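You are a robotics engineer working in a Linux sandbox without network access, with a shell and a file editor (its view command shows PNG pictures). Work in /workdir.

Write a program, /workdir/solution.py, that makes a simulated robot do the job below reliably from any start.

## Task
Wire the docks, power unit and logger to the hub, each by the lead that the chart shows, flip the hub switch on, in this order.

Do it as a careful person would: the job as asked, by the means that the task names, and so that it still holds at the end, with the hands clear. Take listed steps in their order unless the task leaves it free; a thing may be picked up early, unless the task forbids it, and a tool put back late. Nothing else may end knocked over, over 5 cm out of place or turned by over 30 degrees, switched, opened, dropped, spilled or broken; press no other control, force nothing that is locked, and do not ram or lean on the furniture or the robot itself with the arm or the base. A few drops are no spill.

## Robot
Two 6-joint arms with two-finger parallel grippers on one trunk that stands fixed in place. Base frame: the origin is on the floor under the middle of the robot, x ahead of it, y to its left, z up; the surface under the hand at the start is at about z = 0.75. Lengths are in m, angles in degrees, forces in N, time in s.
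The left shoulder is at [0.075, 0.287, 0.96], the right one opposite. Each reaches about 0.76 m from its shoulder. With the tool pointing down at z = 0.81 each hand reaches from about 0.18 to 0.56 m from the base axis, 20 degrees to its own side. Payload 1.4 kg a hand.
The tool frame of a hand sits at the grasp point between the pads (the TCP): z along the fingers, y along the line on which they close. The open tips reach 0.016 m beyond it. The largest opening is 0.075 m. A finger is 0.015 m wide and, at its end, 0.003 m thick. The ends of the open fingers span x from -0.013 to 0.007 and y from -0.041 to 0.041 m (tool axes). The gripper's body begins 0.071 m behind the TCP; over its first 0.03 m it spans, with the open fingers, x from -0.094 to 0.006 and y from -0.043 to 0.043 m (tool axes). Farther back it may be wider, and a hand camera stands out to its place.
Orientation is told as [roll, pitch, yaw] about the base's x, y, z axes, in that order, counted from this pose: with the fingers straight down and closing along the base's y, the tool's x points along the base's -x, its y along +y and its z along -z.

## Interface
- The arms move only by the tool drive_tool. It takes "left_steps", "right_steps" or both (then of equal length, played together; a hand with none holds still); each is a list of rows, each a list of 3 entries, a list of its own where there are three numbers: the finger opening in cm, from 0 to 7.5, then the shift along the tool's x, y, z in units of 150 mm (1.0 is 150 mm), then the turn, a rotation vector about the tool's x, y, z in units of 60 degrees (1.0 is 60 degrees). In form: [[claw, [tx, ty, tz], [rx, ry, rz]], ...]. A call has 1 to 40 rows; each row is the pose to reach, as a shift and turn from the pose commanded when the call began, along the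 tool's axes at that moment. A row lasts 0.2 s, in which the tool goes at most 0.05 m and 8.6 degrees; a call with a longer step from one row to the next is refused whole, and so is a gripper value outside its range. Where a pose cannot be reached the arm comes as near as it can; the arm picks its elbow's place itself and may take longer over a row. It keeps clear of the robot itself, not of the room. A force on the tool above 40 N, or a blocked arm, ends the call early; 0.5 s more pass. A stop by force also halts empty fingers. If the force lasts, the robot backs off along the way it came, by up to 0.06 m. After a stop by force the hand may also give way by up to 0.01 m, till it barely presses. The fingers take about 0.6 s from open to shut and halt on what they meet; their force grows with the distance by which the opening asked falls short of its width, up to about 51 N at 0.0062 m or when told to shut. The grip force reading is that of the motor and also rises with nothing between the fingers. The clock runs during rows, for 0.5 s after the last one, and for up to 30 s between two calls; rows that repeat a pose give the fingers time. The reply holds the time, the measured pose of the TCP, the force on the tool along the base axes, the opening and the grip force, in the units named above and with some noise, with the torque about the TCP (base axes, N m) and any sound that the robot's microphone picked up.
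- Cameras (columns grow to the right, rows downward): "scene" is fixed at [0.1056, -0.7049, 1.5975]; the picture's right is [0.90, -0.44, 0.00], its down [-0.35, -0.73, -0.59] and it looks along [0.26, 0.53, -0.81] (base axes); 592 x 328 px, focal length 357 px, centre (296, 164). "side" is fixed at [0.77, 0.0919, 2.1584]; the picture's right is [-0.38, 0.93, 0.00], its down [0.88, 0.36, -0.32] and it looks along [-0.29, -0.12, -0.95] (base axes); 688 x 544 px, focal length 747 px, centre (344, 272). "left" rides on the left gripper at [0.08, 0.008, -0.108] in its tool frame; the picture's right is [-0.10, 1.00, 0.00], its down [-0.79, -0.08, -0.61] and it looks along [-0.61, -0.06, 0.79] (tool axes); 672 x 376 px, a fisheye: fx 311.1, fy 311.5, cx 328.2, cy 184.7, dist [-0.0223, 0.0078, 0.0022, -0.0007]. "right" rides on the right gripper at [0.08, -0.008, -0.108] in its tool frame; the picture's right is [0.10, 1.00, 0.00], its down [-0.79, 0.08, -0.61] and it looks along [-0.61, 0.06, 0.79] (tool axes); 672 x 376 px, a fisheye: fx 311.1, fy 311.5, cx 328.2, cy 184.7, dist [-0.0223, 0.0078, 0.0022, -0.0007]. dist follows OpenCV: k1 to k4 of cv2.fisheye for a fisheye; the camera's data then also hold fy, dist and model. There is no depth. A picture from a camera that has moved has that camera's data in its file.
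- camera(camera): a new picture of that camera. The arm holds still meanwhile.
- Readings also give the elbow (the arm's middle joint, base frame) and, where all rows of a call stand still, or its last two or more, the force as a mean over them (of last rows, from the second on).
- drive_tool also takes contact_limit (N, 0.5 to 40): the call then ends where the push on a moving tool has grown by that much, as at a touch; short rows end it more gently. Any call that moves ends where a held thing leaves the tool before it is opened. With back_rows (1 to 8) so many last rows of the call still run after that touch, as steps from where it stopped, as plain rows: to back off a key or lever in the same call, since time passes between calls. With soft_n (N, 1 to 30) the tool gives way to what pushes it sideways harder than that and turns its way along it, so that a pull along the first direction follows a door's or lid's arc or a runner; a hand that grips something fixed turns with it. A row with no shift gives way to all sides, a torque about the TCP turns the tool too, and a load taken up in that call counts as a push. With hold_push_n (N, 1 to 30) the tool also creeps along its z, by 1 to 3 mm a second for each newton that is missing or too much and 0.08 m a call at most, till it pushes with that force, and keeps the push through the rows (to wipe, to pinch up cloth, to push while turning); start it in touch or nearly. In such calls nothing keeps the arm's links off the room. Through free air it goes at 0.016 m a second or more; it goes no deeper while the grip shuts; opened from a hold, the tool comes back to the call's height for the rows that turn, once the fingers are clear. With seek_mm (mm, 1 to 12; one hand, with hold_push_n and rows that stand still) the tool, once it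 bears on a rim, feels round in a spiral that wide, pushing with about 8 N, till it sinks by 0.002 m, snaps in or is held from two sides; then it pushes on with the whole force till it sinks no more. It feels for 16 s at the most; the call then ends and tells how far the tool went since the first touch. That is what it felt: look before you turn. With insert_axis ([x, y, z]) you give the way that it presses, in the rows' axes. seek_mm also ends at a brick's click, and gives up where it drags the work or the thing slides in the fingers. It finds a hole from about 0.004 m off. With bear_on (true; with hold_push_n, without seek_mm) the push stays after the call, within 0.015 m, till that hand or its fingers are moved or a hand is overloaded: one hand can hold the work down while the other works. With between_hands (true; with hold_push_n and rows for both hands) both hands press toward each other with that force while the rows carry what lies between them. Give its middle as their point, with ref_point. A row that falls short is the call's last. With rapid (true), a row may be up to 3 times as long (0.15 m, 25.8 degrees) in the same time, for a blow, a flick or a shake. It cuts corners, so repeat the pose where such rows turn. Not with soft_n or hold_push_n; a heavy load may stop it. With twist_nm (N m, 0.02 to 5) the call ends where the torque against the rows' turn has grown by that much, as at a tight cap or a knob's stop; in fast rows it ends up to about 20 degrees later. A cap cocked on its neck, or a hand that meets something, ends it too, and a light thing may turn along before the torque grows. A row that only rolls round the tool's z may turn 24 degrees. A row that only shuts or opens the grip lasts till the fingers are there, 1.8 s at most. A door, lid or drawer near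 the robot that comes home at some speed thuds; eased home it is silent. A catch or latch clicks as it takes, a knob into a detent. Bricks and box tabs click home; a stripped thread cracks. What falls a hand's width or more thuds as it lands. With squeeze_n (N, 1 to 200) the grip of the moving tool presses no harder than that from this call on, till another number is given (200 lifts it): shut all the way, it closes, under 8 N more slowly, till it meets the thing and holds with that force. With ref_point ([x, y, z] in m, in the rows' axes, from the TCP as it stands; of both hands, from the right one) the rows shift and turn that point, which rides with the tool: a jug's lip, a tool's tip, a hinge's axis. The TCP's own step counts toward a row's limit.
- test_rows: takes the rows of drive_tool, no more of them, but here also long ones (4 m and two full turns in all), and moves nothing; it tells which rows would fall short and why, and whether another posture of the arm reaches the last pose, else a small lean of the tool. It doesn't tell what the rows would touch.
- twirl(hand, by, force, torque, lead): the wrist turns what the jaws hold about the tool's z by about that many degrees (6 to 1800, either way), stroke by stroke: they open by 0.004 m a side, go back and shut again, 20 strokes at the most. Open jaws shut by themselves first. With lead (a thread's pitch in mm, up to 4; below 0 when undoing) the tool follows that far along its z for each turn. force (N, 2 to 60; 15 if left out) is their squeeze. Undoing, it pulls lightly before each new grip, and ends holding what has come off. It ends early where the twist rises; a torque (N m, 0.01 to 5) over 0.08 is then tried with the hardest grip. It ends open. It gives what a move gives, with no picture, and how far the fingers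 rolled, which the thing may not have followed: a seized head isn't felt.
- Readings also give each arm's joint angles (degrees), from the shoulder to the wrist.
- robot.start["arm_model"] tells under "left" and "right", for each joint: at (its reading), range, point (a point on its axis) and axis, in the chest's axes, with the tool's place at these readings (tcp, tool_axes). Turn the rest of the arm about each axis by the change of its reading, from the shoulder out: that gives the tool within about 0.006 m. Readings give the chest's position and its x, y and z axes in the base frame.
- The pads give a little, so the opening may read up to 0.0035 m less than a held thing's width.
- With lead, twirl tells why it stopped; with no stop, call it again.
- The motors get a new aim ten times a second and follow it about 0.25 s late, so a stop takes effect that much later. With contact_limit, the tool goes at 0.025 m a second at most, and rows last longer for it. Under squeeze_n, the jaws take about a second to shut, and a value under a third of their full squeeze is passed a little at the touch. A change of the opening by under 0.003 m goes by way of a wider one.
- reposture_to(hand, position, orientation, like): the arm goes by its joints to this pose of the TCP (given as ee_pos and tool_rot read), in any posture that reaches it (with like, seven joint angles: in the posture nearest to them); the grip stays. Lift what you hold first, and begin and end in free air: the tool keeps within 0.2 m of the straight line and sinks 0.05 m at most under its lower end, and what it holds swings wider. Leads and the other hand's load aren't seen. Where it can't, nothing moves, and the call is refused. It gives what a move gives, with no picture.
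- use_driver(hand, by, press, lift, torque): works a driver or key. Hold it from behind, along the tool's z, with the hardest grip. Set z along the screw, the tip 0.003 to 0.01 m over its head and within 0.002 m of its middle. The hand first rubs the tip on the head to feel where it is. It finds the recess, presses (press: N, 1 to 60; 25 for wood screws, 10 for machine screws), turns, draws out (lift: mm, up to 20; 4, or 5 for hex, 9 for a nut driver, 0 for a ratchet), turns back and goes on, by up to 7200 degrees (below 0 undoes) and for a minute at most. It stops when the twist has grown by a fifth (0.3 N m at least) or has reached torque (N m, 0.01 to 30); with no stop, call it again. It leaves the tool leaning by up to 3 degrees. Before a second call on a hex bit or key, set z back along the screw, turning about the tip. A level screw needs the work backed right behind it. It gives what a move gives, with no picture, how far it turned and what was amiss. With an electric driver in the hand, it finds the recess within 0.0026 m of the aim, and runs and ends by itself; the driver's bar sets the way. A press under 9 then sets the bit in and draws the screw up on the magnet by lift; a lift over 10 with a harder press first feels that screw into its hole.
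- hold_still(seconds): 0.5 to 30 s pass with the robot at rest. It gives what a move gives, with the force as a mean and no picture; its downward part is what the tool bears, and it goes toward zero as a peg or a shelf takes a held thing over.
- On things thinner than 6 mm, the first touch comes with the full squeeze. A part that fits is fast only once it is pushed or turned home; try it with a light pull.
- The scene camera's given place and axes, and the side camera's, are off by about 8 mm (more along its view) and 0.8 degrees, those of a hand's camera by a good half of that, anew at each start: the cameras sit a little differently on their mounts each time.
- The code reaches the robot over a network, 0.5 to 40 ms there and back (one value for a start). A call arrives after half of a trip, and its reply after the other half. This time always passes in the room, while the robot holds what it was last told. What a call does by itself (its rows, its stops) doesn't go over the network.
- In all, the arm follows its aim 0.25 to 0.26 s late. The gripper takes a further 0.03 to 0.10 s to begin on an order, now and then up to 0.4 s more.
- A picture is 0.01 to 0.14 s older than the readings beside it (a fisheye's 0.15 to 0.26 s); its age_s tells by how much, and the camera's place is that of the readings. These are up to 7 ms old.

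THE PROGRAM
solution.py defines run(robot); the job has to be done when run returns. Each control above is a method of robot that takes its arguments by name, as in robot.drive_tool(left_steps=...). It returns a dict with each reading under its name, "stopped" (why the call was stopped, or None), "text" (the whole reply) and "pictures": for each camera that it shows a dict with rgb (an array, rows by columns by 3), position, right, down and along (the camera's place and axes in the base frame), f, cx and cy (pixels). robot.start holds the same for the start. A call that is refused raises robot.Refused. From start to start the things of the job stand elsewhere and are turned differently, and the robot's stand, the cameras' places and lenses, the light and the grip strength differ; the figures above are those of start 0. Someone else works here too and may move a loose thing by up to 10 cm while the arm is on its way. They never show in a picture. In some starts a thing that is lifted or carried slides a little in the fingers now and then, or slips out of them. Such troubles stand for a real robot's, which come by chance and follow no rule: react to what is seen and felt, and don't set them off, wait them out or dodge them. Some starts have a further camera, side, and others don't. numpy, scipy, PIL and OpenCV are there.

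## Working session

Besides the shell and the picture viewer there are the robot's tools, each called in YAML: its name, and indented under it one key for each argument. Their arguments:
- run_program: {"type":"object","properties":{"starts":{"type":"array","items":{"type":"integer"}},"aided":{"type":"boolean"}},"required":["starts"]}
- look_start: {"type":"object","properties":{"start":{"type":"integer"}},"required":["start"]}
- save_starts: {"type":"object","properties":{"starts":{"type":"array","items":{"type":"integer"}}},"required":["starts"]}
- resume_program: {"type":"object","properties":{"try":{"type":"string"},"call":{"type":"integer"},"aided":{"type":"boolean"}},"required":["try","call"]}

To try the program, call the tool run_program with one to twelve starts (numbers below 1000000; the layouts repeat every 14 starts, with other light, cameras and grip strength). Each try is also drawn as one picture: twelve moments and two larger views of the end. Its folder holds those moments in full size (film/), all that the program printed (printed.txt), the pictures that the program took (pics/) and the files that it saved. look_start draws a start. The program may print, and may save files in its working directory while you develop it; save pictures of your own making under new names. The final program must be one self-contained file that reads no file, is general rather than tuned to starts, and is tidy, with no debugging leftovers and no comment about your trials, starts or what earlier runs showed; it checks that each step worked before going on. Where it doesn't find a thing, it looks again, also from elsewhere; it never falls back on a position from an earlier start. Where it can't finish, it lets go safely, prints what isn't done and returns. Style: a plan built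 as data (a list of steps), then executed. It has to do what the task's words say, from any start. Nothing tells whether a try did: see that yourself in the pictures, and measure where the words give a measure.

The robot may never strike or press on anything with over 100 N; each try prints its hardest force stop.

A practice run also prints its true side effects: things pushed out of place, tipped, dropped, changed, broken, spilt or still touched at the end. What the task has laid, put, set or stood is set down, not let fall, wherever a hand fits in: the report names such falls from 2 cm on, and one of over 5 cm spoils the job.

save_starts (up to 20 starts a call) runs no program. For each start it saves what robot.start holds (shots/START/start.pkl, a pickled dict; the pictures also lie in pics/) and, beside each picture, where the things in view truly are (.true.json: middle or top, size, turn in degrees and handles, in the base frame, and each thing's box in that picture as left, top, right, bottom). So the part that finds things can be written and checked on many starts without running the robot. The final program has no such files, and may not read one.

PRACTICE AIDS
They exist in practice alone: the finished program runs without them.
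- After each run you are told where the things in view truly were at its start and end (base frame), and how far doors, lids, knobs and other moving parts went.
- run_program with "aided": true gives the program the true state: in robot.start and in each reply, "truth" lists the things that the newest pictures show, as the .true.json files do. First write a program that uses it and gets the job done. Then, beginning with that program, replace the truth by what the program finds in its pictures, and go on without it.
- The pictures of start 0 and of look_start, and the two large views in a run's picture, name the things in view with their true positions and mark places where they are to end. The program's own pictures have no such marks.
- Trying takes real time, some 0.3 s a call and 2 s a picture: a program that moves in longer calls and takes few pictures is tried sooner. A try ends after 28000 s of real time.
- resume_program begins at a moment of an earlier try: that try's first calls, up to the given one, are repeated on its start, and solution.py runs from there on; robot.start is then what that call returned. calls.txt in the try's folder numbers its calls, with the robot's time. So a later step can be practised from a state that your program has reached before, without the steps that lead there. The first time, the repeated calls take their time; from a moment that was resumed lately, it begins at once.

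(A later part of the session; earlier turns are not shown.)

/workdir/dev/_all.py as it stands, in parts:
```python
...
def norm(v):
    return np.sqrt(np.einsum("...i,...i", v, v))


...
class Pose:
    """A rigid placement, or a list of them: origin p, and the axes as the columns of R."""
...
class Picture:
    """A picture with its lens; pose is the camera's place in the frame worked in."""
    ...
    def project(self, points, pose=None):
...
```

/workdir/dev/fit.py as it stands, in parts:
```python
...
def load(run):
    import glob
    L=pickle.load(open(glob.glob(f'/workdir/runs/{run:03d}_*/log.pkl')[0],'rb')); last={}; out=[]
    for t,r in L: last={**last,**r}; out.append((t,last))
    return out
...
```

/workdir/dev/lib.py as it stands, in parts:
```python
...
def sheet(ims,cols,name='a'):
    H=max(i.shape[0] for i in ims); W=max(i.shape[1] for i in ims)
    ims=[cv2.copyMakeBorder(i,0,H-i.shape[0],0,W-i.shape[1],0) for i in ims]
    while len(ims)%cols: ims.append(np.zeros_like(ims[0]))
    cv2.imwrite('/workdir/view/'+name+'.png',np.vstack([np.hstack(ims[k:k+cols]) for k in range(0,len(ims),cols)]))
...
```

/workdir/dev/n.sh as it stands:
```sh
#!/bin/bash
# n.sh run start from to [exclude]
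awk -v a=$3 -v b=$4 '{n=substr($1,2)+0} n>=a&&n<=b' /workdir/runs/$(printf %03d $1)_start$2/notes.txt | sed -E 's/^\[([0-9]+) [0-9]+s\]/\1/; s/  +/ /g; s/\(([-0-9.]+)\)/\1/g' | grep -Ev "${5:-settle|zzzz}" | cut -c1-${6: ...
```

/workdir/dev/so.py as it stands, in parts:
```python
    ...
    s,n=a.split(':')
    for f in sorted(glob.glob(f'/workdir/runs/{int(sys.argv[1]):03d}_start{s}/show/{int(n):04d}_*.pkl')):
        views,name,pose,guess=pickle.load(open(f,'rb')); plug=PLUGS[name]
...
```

View /workdir/view/a.png

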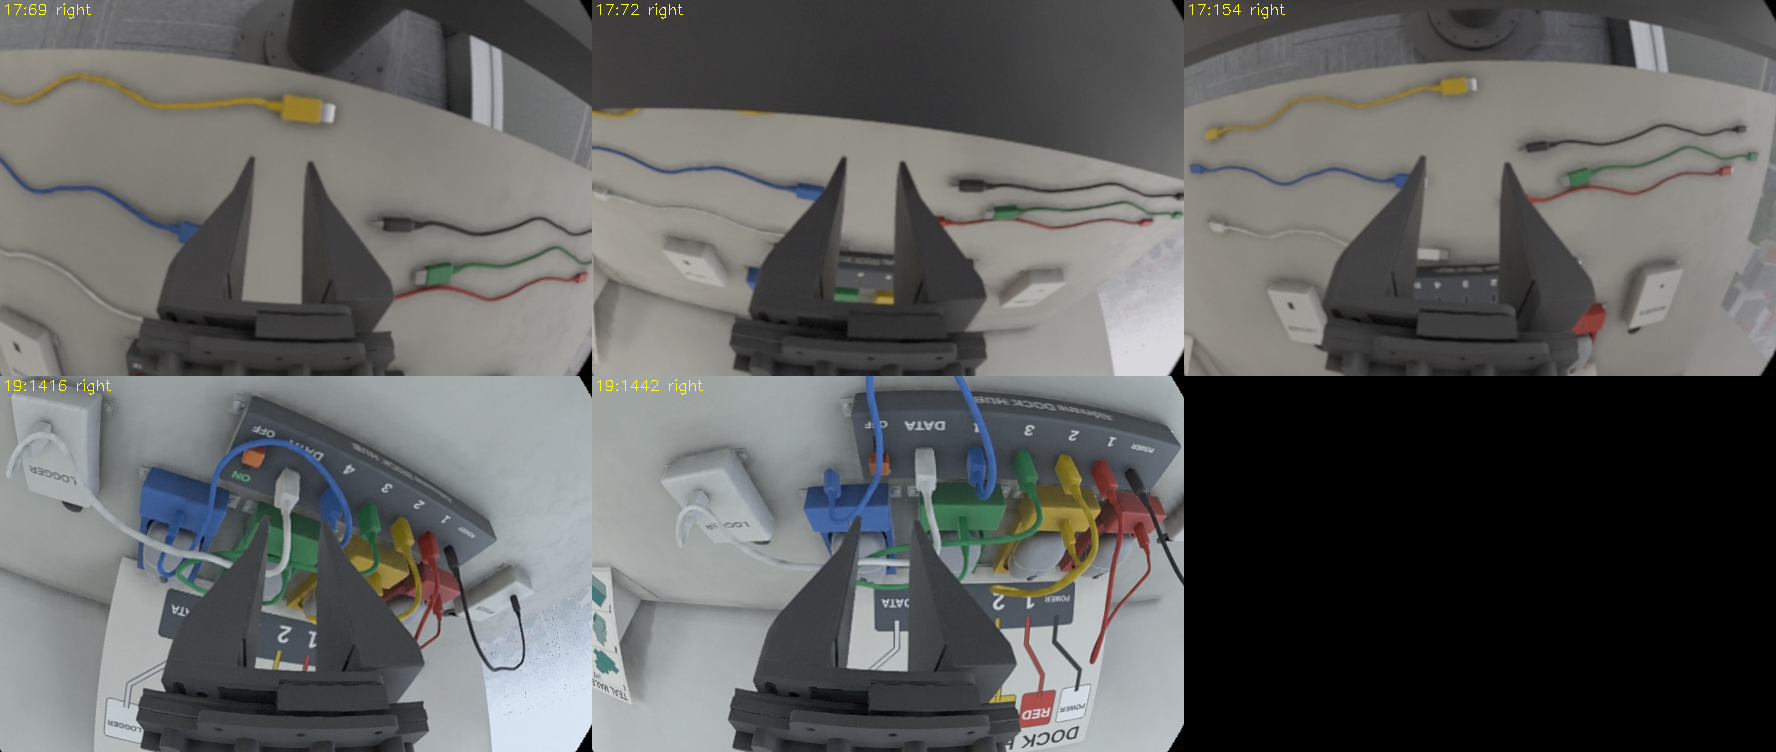

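```bash
cd /workdir/dev; ./n.sh 31 16 1330 1515 'settle|way out|travel|home 1[04]' 210 | head -40; ./n.sh 31 16 1970 2030 'settle|way out|travel' 210 | head -20; ls ../runs/031_start16/show | grep missed | head -20 | tr '\n' ' '
```

```text
1331 plan right 1 8.1 start 0.3 seat 2.1 twist 2 20 2 1 ('right', (0, 0, -13.0), (45, 0, -25.0), 0.3, 2.5, 0.8)
1339 measure right 14.1 [ 0.7 -0.2 -2.6] [-0.4 -0.3 1. ] slant 90.0 [40, 29] [[-0.04, 0.5], [-0.01, 0.51]] [(56, 0.85), (0, 0.0)]
1339 handover [inf 8.5 6.2 5.5 6.6 7. inf inf inf inf inf inf inf inf inf inf inf inf] 3
1349 taken 11.1 [0.4 0.1 0.1]mm [-0.4 0. 0.3]deg
1354 measure left 10.8 [ 0.6 0.1 -0.2] [ 1. 2.5 -0.9] slant 48.0 [40, 23] [[-0.2, 0.53], [-0.08, 0.56]] [(10, 0.71), (84, 0.89)]
1356 plan left 0 2.6 start 0.8 seat 1.8 twist 85 41 0 0
1364 watch -4.9 twist -39 [-0.12 0.96 -0.25] 0.0
1369 measure left 10.8 [0.6 0.1 0.1] [-2. 3. 0.1] slant 50.0 [64, 54, 49, 49, 30] [[-0.2, 0.65], [-0.17, 0.64]] [(60, 0.53), (33, 0.72)]
1369 aim [0.0004, 0.0008] None None refit [-0.1 0. -0.1] off [-3.4 0.3 9.8]
1379 press [-0. -0.4 -2.3] False [-3.4, 2.8, 7.1]
1381 wiggle [ 0.7 1.1 -2. ] False [-2.5, 3.3, 8.0]
1389 measure left 10.8 [-0.1 -0. 0.4] [1.1 3.1 1.8] slant 54.0 [52, 42, 41, 40, 32] [[-0.19, 0.6], [-0.11, 0.62]] [(57, 0.52), (31, 0.67)]
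1389 aim [0.0004, 0.0008] None None refit [-0. 0. -0.1] off [-2.2 2.5 5.3]
1399 press [-1.1 0.2 -3.4] False [-0.2, -1.1, 6.4]
1405 robot: stopped in row 2 (left hand): the arm was blocked; the commanded pose is now the measured one
1405 home 18 [ 1.3 -0.3 -0.2] False [-0.7, 0.7, -0.8]
1407 wiggle [-1.3 -0.6 -3.9] False [-1.1, 0.3, 7.3]
1413 robot: stopped in row 2 (left hand): the arm was blocked; the commanded pose is now the measured one
1413 home 18 [ 1. -0.1 -1.1] False [0.0, -0.6, 0.0]
1419 watch -3.6 twist -44 [-0.12 0.78 -0.61] 0.0
1426 measure left 10.8 [ 1.7 0. -1.8] [-0.6 4.2 -0.2] slant 58.0 [56, 46, 43, 41, 18] [[-0.18, 0.67], [-0.22, 0.67]] [(69, 0.64), (32, 0.73)]
1426 aim [0.0004, 0.0008] None None refit [0.1 0.3 0.3] off [-6.7 1.7 0.5]
1438 press [-3. 0. -3.1] False [-2.9, 2.5, 7.6]
1440 wiggle [-1.9 0.6 -2.8] False [-2.6, 0.8, 6.5]
1448 measure left 10.8 [-1.2 -0.1 2.3] [-0.2 1.9 -0.6] slant 60.0 [73, 63, 57, 57, 31] [[-0.18, 0.67], [-0.09, 0.63]] [(57, 0.56), (35, 0.78)]
1448 aim [0.0004, 0.0008] None None refit [0.7 0.1 0.1] off [1. 0.4 8.5]
1460 press [-1.8 -0.4 -3.3] False [-0.1, -1.3, 6.8]
1464 robot: stopped in row 2 (left hand): the arm was blocked; the commanded pose is now the measured one
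1466 wiggle [-2.9 0.1 -3.9] False [-1.5, -2.3, 7.4]
1470 robot: stopped in row 2 (left hand): the arm was blocked; the commanded pose is now the measured one
1476 watch 2.2 twist -49 [ 0.49 0.83 -0.28] 0.0
1483 measure left 10.8 [-0.1 -0. 0.6] [-0.2 0.9 -0.7] slant 61.0 [57, 45, 39, 39, 28] [[-0.16, 0.71], [-0.41, 0.68]] [(36, 0.62), (94, 0.72)]
1483 aim [0.0004, 0.0008] None None refit [ 0.3 -0. -0.1] off [-4.6 1.1 -5.6]
1495 press [-3.1 0.8 -4.5] False [0.3, -1.8, 6.5]
1501 robot: stopped in row 2 (left hand): the arm was blocked; the commanded pose is now the measured one
1501 home 18 [-1.3 -0.1 -0.6] False [1.0, -0.1, 0.2]
1503 wiggle [-5.5 1.4 -9.2] False [-0.4, 0.1, 5.9]
1507 robot: stopped in row 2 (left hand): the arm was blocked; the commanded pose is now the measured one
1513 TROUBLE the white plug did not go into the socket DATA
1975 taken 14.0 [ 0.4 1.5 -1.9]mm [0.3 0.1 0.3]deg
1980 measure left 14.0 [-2.8 0.1 -0.1] [-0.4 2. 0. ] slant 125.0 [29, 21] [[-0.17, 0.57], [0.0, 0.39]] [(22, 0.85), (26, 1.0)]
1982 plan left 1 7.8 start 1.3 seat 2.2 twist -47 108 2 1 ('left', (0, 0, -13.0), (35, 2, -21.0), 0.2, 1.2, 1.0)
1988 measure left 14.0 [-0.4 -0. 0.3] [ 0.9 -1. 0.1] slant 124.0 [41, 31] [[-0.15, 0.58], [-0.02, 0.48]] [(0, 0.0), (78, 0.72)]
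1988 handover [inf 8.5 5.9 5. 4.6 4.5 4.3 4.8 6.4 inf inf inf inf inf inf inf inf inf] 5
1998 taken 11.1 [-1. -0.2 0.4]mm [ 0.1 -0.2 0. ]deg
2003 measure right 11.1 [0.6 0. 1.2] [-0.7 1.1 -0.9] slant 36.0 [42, 31] [[-0.28, 0.6], [-0.02, 0.62]] [(110, 0.78), (0, 0.0)]
2005 plan right 0 3.1 start 0.9 seat 2.3 twist -63 107 0 0
2009 watch -4.3 twist 103 [ 0.41 -0.87 -0.28] 0.0
2014 measure right 11.1 [ 0.5 -0. -0.2] [0.1 3.2 0.5] slant 39.0 [32, 22, 23, 23, 6] [[-0.27, 0.6], [-0.49, 0.59]] [(49, 0.58), (37, 0.66)]
2014 aim [0.0004, 0.0002] None (array([-0.5, 0.5]), 0.7316376) refit [ 0.2 0.1 -0.3] off [-6.2 -0.3 8.5]
2024 press [-1.5 -0.2 -6.3] False [-0.1, 0.4, 6.7]
2026 robot: heard: snap
2026 home 10 [ -2.2 -0.6 -12. ] True [-0.6, -0.5, 9.7]
0364_021_missed.pkl 0364_021_missed.png 0577_035_missed.pkl 0577_035_missed.png 0649_040_missed.pkl 0649_040_missed.png 0669_042_missed.pkl 0669_042_missed.png 1383_109_missed.pkl 1383_109_missed.png 1415_111_missed.pkl 1415_111_missed.png 1442_113_missed.pkl 1442_113_missed.png 1472_115_missed.pkl 1472_115_missed.png 1509_117_missed.pkl 1509_117_missed.png 1543_119_missed.pkl 1543_119_missed.png 
```

```bash
cd /workdir/dev; ./n.sh 31 18 850 975 'settle|way out|travel|home 1[04]' 210 | head -30;  ./n.sh 31 18 1070 1100 'settle|way out|travel|home 1[04]' 210 | head -30; python3 so.py 31 blue_dock 18:861 18:875 18:895 18:928 18:1066 18:1077
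```

```text
850 plan right 0 4.2 start 1.6 seat 2.6 twist -60 16 0 0
856 watch -2.8 twist 15 [ 0.86 -0.48 -0.18] 0.0
861 measure right 11.7 [-0.4 -0. 0.1] [ 0.7 -1.9 0.7] slant 32.0 [219, 207, 202, 202, 112] [[0.89, 0.57], [0.51, 0.68]] [(21, 0.54), (43, 0.54)]
861 aim [0.0002, 0.0008] (array([-0.5, 0.5]), 0.39389604) None refit [-0.4 0.3 -0.5] off [-0.2 1.2 11.4]
871 press [ 1. -1.5 -2.1] False [5.4, -0.2, 6.5]
873 wiggle [ 0.9 -1.6 -2.7] False [2.3, -0.1, 7.4]
881 measure right 11.7 [-0.1 0. 0.7] [0.4 0.4 0.6] slant 32.0 [193, 182, 176, 175, 95] [[0.89, 0.53], [0.57, 0.68]] [(21, 0.57), (45, 0.57)]
881 aim [0.0002, 0.0008] (array([-1. , 0.75]), 0.3854255) None refit [-0.5 0.3 -0.5] off [-0.4 -0.9 9.2]
891 press [ 0.8 -0.6 -2.9] False [1.5, 0.5, 7.8]
893 wiggle [ 0.7 -0.7 -2.9] False [2.4, -0.7, 7.9]
899 watch -1.5 twist 12 [ 0.5 -0.84 -0.22] 0.0
906 measure right 11.7 [ 0.1 -0.1 -0.7] [-1.2 -0.4 -1.7] slant 32.0 [215, 202, 197, 197, 120] [[0.89, 0.56], [0.44, 0.61]] [(24, 0.6), (52, 0.58)]
906 aim [0.0002, 0.0008] (array([0.5 , 0.75]), 0.41003954) None refit [ 0. -0.2 -0.2] off [ 0.9 -0. 12.4]
918 press [ 0.3 -0.4 -2.6] False [-5.4, 0.6, 6.8]
920 wiggle [ 0.7 -0.7 -2.1] False [1.2, -0.4, 7.8]
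928 measure right 11.7 [-0.5 -0. 0.8] [0.4 0.2 1.7] slant 32.0 [179, 167, 163, 163, 94] [[0.88, 0.54], [0.31, 0.56]] [(15, 0.42), (53, 0.6)]
928 aim [0.0002, 0.0008] (array([ 0.5 , -0.75]), 0.10210581) None refit [0.1 0.5 0.1] off [-0.8 0.5 7.2]
940 press [-0.8 -3.4 0. ] False [2.5, -0.1, 8.4]
942 wiggle [ 1. -1.3 -0.3] False [3.3, -1.5, 8.1]
948 watch -0.0 twist 11 [ 0.88 -0.41 -0.26] 0.2
955 measure right 11.7 [-0.1 0. 0.1] [1.2 0.6 1.3] slant 32.0 [179, 167, 161, 161, 75] [[0.88, 0.56], [-0.12, 0.65]] [(22, 0.59), (44, 0.55)]
955 aim [0.0002, 0.0002] (array([-0.5 , 0.75]), 0.3931846) (array([-0.5 , 0.25]), 0.15718763) refit [-0.3 -0.3 -0.3] off [-0.1 -1.7 9.2]
963 press [ 0.8 -1.6 -2.1] False [-4.3, -0.7, 7.3]
965 wiggle [-0.1 0.1 -3.2] False [-4.6, 0.6, 7.3]
971 TROUBLE the blue plug did not go into the socket blue dock
974 plan right 0 10.9 start 1.8 seat 9.1 twist 10 11 0 0
1070 watch -0.1 twist 11 [ 0.52 -0.83 -0.2 ] 0.9
1077 measure right 11.7 [-0.1 0.1 0.6] [0.4 0.1 0.8] slant 32.0 [194, 186, 176, 182, 107] [[0.89, 0.52], [0.71, 0.6]] [(18, 0.51), (57, 0.66)]
1077 aim [0.0002, 0.0008] (array([-1.25, 1.25]), 0.41746658) None refit [-0.5 -0.5 -0.5] off [-2.4 -0.1 8.8]
1089 press [-0.1 -0.3 -2.3] False [5.0, -1.4, 7.3]
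1091 wiggle [-0.1 -2. -3.3] False [4.4, -0.1, 7.2]
1095 robot: heard: snap
```

View /workdir/view/a.png

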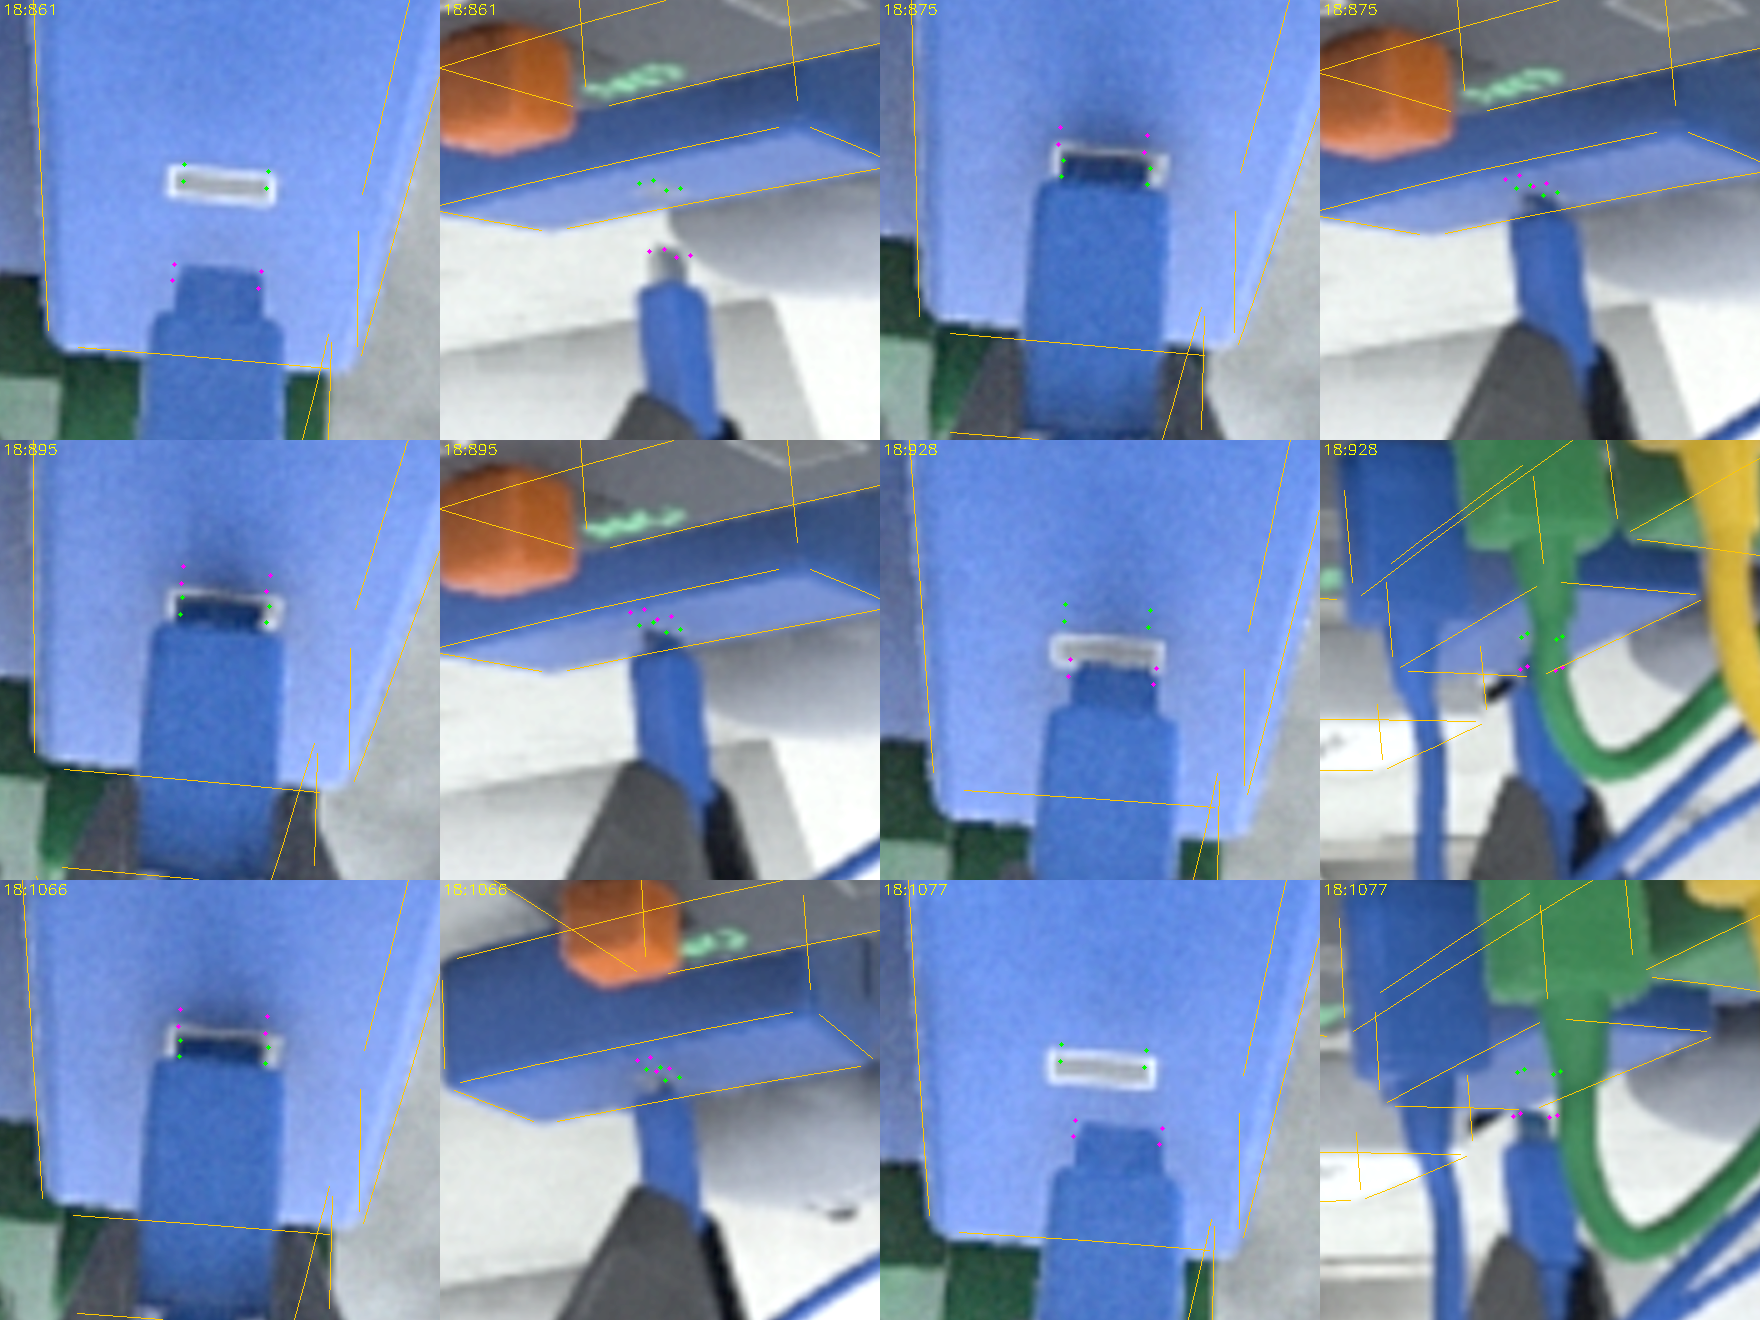

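```bash
cd /workdir/dev; cat st2.py; python3 st2.py 031 | tail -40; python3 so.py 31 DATA 16:1369 16:1383 16:1415 16:1442 16:1472 16:1509
```

```text
import glob,re,numpy as np,collections,sys
rows=collections.defaultdict(list)
for d in sorted(glob.glob('/workdir/runs/%s_start*'%sys.argv[1])):
    cur=None
    for l in open(d+'/notes.txt'):
        m=re.match(r'\[(\d+) (\d+)s\] (.*)',l)
        if not m: continue
        n,t,x=m.groups()
        if x.startswith('-----'): w=x.split(); k=w[2]+' '+('dock' if 'dock' in x else 'unit' if 'unit' in x or 'logger' in x else 'hub')
        if x.startswith(('press','wiggle','home')):
            v=np.array(re.findall(r'\[([-0-9. e]+)\]',x)[0].split(),float); s='True' in x
            if x.startswith('home'): cur.append(f'{-v[2]:.1f}'+'!'*s)
            else: cur=[x[0]+f'{-v[2]:.1f}'+'!'*s]; rows[k].append(cur)
for k in sorted(rows): print(k,'::',' '.join(','.join(c) for c in rows[k])[:1100])
USB-A hub :: p4.6,9.6,13.3! p5.4,8.1,12.8! p2.4 w4.7,9.9,13.1! p2.1 w1.8 p2.5 w2.2 p5.5,7.9,12.6! p2.7 w2.8 p2.4 w2.4 p2.7 w3.6,5.5,5.4! p5.0,11.8! p4.5,7.3,12.6! p4.7,7.6,13.3! p2.0 w4.4,9.9! p5.6,8.2,13.2! p5.6,8.5,13.4! p5.2,11.5! p3.1 w5.0,8.0,7.7! p5.7,12.9! p5.5,10.5,13.6! p5.2,8.5,13.8! p5.3,9.7,12.3! p3.9,6.7,11.7! p3.2 w3.2 p4.1,9.3! p4.2,7.0,11.5! p5.5,8.5,8.4! p3.2 w6.9,8.6,13.9! p5.1,9.1,8.8! p4.6,6.7,8.2,9.9,11.6 w4.8,6.9,8.4,10.1,11.7 p5.3,7.6,9.3,11.4,12.9 w7.3,9.2,11.0,14.6,17.5! p5.5,12.0! p4.7,6.0,14.0! p5.5,7.9,13.5! p5.4,8.9,14.2! p3.5,5.8,7.6,-0.8 w7.3,10.8,9.9! p3.6,5.3,6.5,8.1,9.5 w3.5,5.3,6.6,7.9,10.0 p3.5,5.3,6.9,8.0,16.9!
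USB-B hub :: p2.3 w2.0 p3.4,5.3,7.1,0.2 w3.9,5.8,7.0,1.1 p3.1 w2.8 p3.3,4.9,-2.1 w3.9,5.9,7.6 p4.5,6.6,8.7,0.6 w9.2,11.9,8.9 p3.3,4.6 w3.1 p4.7,6.0,8.5,-0.4 w9.3,12.1,9.1 p4.5,6.0,-1.4 w6.0,12.4 p1.8 w4.1,6.7,8.4,1.5 p3.8,5.6,-2.2 w9.3,11.6,8.4 p3.0 w3.1 p8.5,11.5,8.8 w10.7,12.2,9.3 p3.4,5.5,7.4,-0.5 w8.5,10.7,7.6 p8.5,11.4 w9.9,11.7,9.1 p4.3,6.4,8.1,0.1 w5.1,6.9,0.2 p7.7,12.4,16.0! p7.4,10.5,15.8! p-2.1 w-1.9 p-0.3 w-0.1 p6.6,9.7,14.2! p0.3 w0.4 p0.9 w0.6 p0.3 w0.4 p2.2 w2.1 p6.1,9.4,11.2,15.5! p6.2,9.8,14.6! p0.9 w6.6,9.9,14.4! p2.0 w1.7 p8.2,10.7,15.6! p7.5,10.7,11.9,13.7,17.7 w12.7,14.7,16.0,17.6,18.9 p1.5 w3.9,8.8,10.7,12.6,14.8 p5.3,9.6,11.4,12.9,14.9 w9.3,11.2,12.5,13.7,15.6 p6.1,10.7,12.7,14.8,18.2 w12.7,15.2,16.4,18.2!
USB-B unit :: p6.3,12.0! p6.7,12.9! p8.7,13.0,15.7,9.6 w11.8,14.3,17.3,9.7 p4.1,7.3,10.2,-1.7 w5.6,8.8,11.2,13.3 p5.0,7.3,10.3,-3.3 w5.2,8.0,6.0 p5.1,8.2,11.2,-1.5 w5.2,8.5,10.9,-2.8 p3.8,7.2,9.9,-3.8 w9.8 p12.3 w12.4,14.3 p10.5 w13.1 p9.7,11.7,13.4 w11.6,18.5,20.5,18.7 p5.9,8.6,11.4,13.5,2.8 w5.4,8.5,11.0,-1.7 p5.0,7.8,10.6,-3.3 w6.2,12.2 p6.8,10.1,12.9 w9.2 p6.3,8.7,11.8 w5.7,8.6,10.8,-2.5 p6.6,9.9,7.6 w8.4,11.7,15.1 p7.9,10.5,16.8! p-0.8 w-1.5 p-0.4 w-1.2 p0.7 w1.0 p0.9 w0.5 p7.0,12.3,16.5!
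USB-C dock :: p4.0,7.0,11.5! p2.2 w2.5 p3.6,7.0,11.4! p3.1 w2.9 p4.2,6.4,10.2! p2.7 w3.3,5.4,9.3! p2.7 w3.8,6.0,11.2! p3.9,10.6! p4.1,8.1,6.0! p2.1 w2.8 p2.2 w3.2 p1.5 w2.3 p0.9 w1.1 p1.4 w3.4,5.5,10.3! p3.8,5.4,10.9! p3.2 w4.5,6.0,9.1,10.4,12.9! p5.3,7.5,12.2! p3.2 w3.5,5.5,10.5! p2.1 w2.7 p2.9 w2.9 p2.6 w2.1 p-0.0 w0.3 p2.1 w3.2 p2.3 w2.0 p2.4 w3.0 p2.4 w2.4 p2.2 w2.9 p2.3 w3.3,4.8,8.7! p2.3 w2.8 p4.3,6.8,5.8! p3.9,6.2,10.9! p2.8 w3.9,6.9,11.2! p4.1,5.7,7.0,8.4,11.2 w5.0,7.4,12.9! p4.1,6.6,11.5! p4.2,6.1,7.8,9.7,12.4 w5.0,8.1,11.1,15.1! p5.5,8.3,13.4! p2.7 w4.8,11.0! p5.0,6.4,11.1! p4.6,7.4,12.7! p3.2 w3.8,7.2,9.6,7.1! p5.4,8.5,6.7! p4.4,10.3!
barrel hub :: p5.0,12.1! p6.1,8.7,14.0! p5.3,11.4! p4.3,6.2,10.9! p5.3,7.9,12.6! p5.6,11.1! p3.6,10.0,15.5!
barrel unit :: p5.5,9.7,12.5! p4.7,9.4! p3.9,9.4! p5.2,8.9,15.3! p3.6,8.0,11.5!
```

View /workdir/view/a.png

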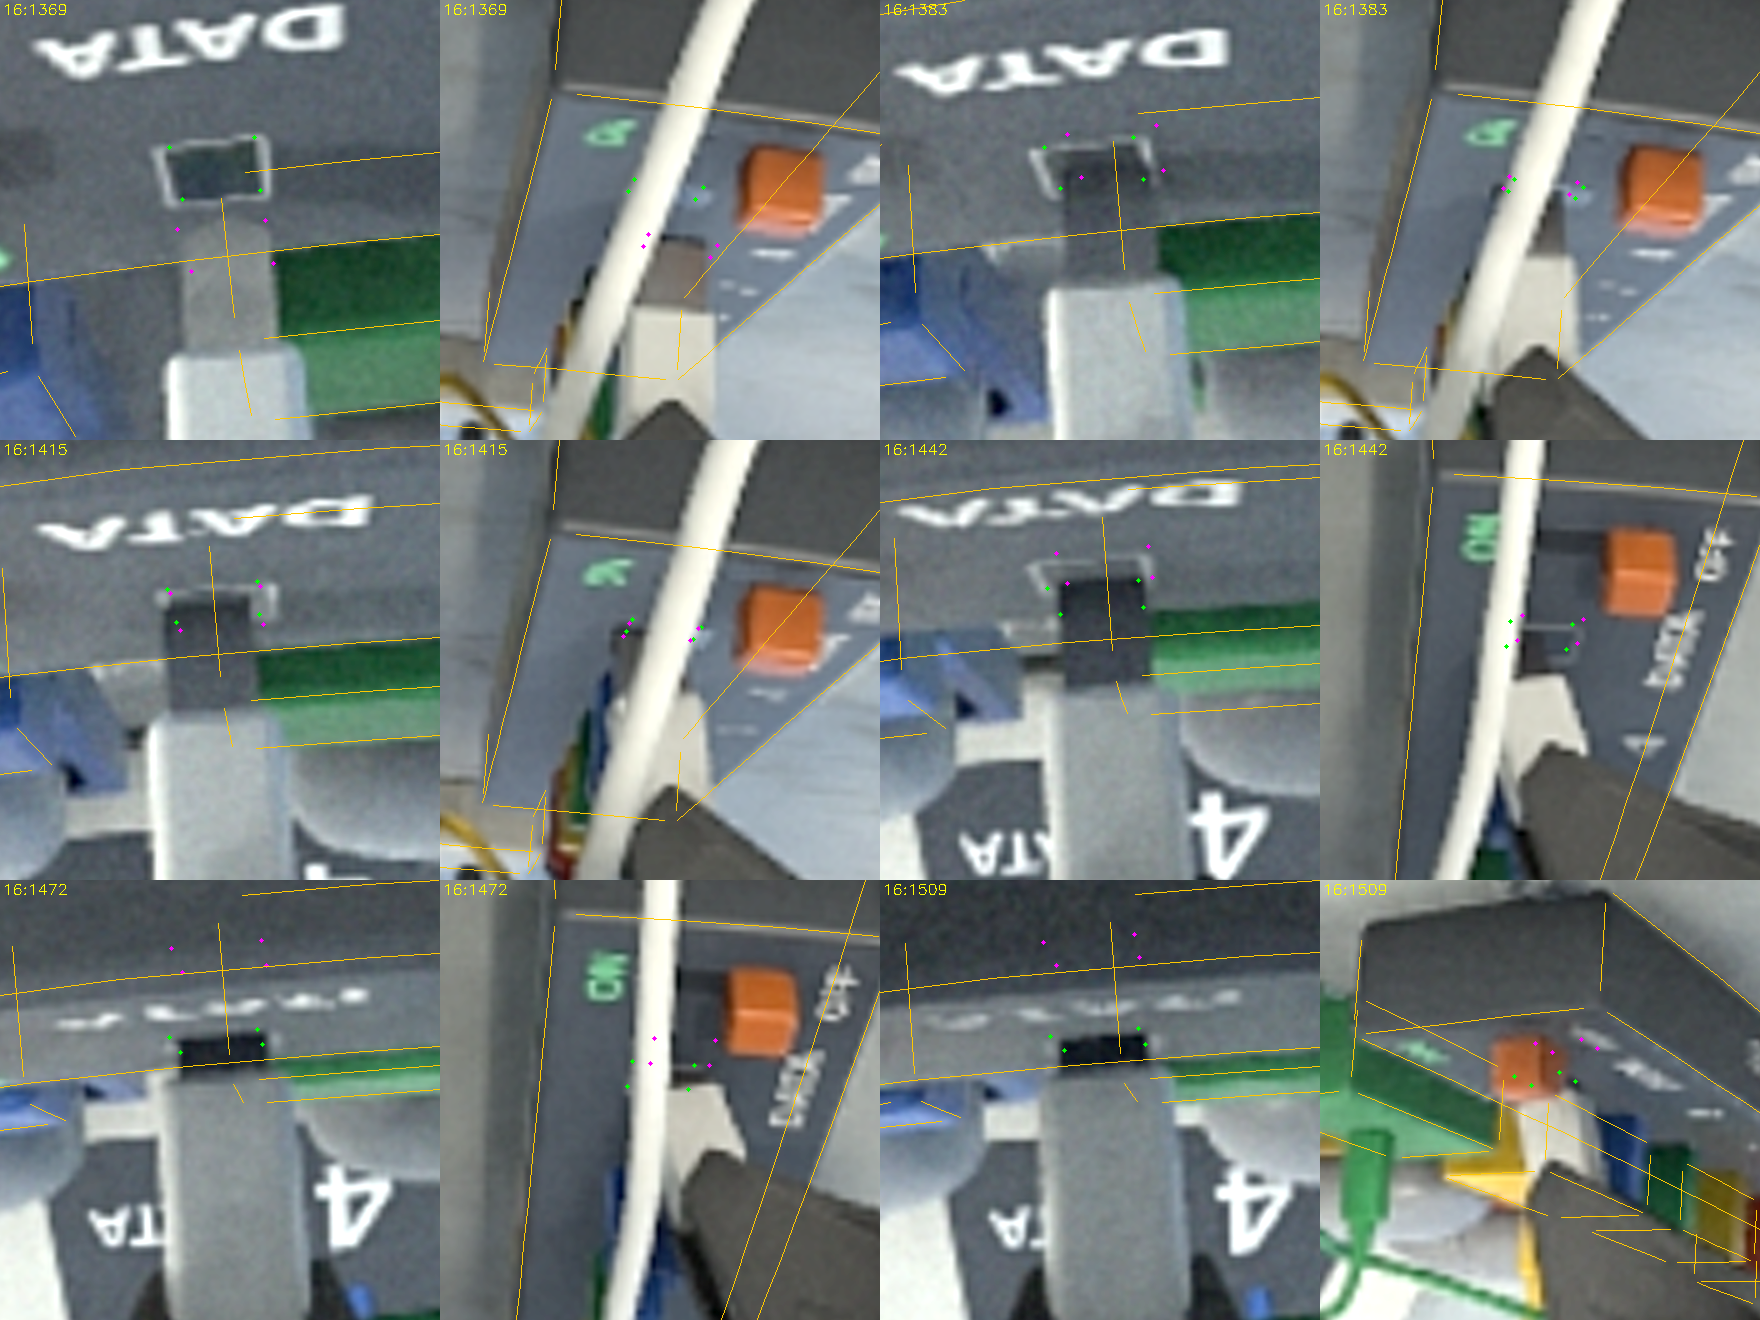

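```bash
cd /workdir/dev; for s in 17 18 20 21; do echo $s $(ls ../runs/031_start$s/show | grep 'missed.png' | cut -c1-4); done; cat > ms.py <<'E'
# ms.py run start:n ... : 'missed' crops, raw
from lib import *
ims=[]
for a in sys.argv[2:]:
    s,n=a.split(':')
    for f in sorted(glob.glob(f'/workdir/runs/{int(sys.argv[1]):03d}_start{s}/show/{int(n):04d}_*.pkl')):
        views,name,pose,guess=pickle.load(open(f,'rb'))
        for data,cam,depth,behind,args in views:
            pic=Picture(data); pic.pose=Pose(*cam); S=Pose(*args[2])@args[1]; d=norm(S-pic.pose.p); half=int(10/d); sc=147/half
            c=np.rint(pic.project(S+0.012*Z)).astype(int); off=c-half
            im=cv2.warpAffine(pic.rgb[...,::-1],np.float32([[sc,0,(-off[0]+.5)*sc-.5],[0,sc,(-off[1]+.5)*sc-.5]]),(294,294),flags=cv2.INTER_CUBIC)
            im=np.clip(255*(im/np.percentile(im,99))**0.7,0,255).astype(np.uint8)[::-1,::-1].copy()
            cv2.putText(im,a,(2,14),0,0.5,(0,255,255),1); ims.append(im)
sheet(ims,6)
E
```

```text
17 0301 0317 1105 1125 1152 1174
18 0875 0895 0922 0944 0967 0999 1017 1044 1066 1543 1557 1653 1671 1694 1712
20 0336 1067 1286 1318 1355 1393 1426 1521 1548 1585 1640 1668 1699 1733 1766
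21 0638 5872 5900 5945 6289 6309 6336 6358
```

```bash
cd /workdir/dev; python3 ms.py 31 17:301 17:1105 17:1174 18:1543 18:1653 18:1712 20:336 20:1286 20:1355 20:1426 20:1640 21:638 21:5872 21:5945 21:6289; ./n.sh 31 20 1255 1330 'settle|way out|travel' 170 | head -30
```

```text
1258 measure right 10.8 [-1.8 0.3 5.5] [ 1.4 20.9 -1.4] slant 56.0 [26, 11, 18, 28, 6] [[-0.2, 0.49], [-0.05, 0.49]] [(42, 0.55), (39, 0.68)]
1258 aim [0.0004, 0.0002] None (array([-0.5, 0.5]), 0.5589208) refit [1.2 0.3 0.1] off [-3.7 -0.3 9.4]
1262 measure right 10.8 [ 0.6 -0.2 0.3] [-0.7 -1.2 -0.2] slant 55.0 [17, 6, -1, -1, -3] [[-0.24, 0.47], [-0.15, 0.44]] [(36, 0.54), (41, 0.72)]
1262 aim [0.0002, 0.0002] (array([0. , 1.25]), 0.8729061) (array([-0.5, 0.5]), 0.54444814) refit [0.9 0.1 0.2] off [ 1.1 -0.5 11.7]
1270 press [-3. -1.6 -8.7] False [-2.1, 1.4, 5.2]
1272 home 10 [ -3.5 -1.6 -13. ] False [-0.1, 0.4, 10.4]
1274 home 14 [ -5.6 -2.1 -15.7] False [0.0, 0.1, 12.1]
1276 robot: stopped in row 2 (right hand): the arm was blocked; the commanded pose is now the measured one
1276 home 18 [-0.7 1. -9.6] False [-1.6, -0.6, 4.8]
1278 wiggle [ -2.5 -1.2 -11.8] False [-1.5, -0.6, 7.1]
1280 home 10 [ -4. -2.5 -14.3] False [-1.6, 1.4, 12.1]
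1282 home 14 [ -5.2 -0.7 -17.3] False [-2.5, 0.1, 16.0]
1284 robot: stopped in row 2 (right hand): the arm was blocked; the commanded pose is now the measured one
1284 home 18 [-1.3 -0.5 -9.7] False [-1.0, -0.1, 3.4]
1292 measure right 10.8 [-0.7 0. -0.8] [0.9 2.9 0. ] slant 58.0 [14, 3, 1, 1, -12] [[-0.28, 0.51], [-0.11, 0.42]] [(30, 0.46), (42, 0.74)]
1292 aim [0.0004, 0.0008] None None refit [-0.6 0.2 0.1] off [-8.4 -1.4 1.7]
1302 press [-0.9 -0.6 -4.1] False [-0.9, -0.5, 5.4]
1304 home 10 [-2.2 -1.5 -7.3] False [-6.1, 0.6, 12.5]
1306 home 14 [ -4.4 -2.7 -10.2] False [-4.2, 2.0, 16.2]
1308 robot: stopped in row 2 (right hand): the arm was blocked; the commanded pose is now the measured one
1308 home 18 [ 2.7 -1.1 1.7] False [-0.6, 0.8, 0.7]
1310 wiggle [-4.1 -1.5 -5.6] False [-1.1, 0.0, 7.3]
1312 home 10 [-4.6 -0.1 -8.8] False [-6.8, 0.2, 15.6]
1314 home 14 [ -6.4 0. -11.2] False [-4.7, -0.1, 17.0]
1316 home 18 [ -8.1 -0.4 -13.3] False [-6.7, -0.4, 21.7]
1322 watch -0.2 twist 126 [ 0.51 -0.86 -0.05] 0.0
1329 measure right 10.8 [ 1.6 -0.1 -0.7] [-0.7 -2.5 -0.3] slant 55.0 [22, 13, 8, 7, -1] [[-0.25, 0.5], [-0.08, 0.45]] [(30, 0.58), (11, 0.55)]
1329 aim [0.0004, 0.0008] None None refit [-0.5 0.2 1.6] off [-3.3 0.5 4.7]
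```

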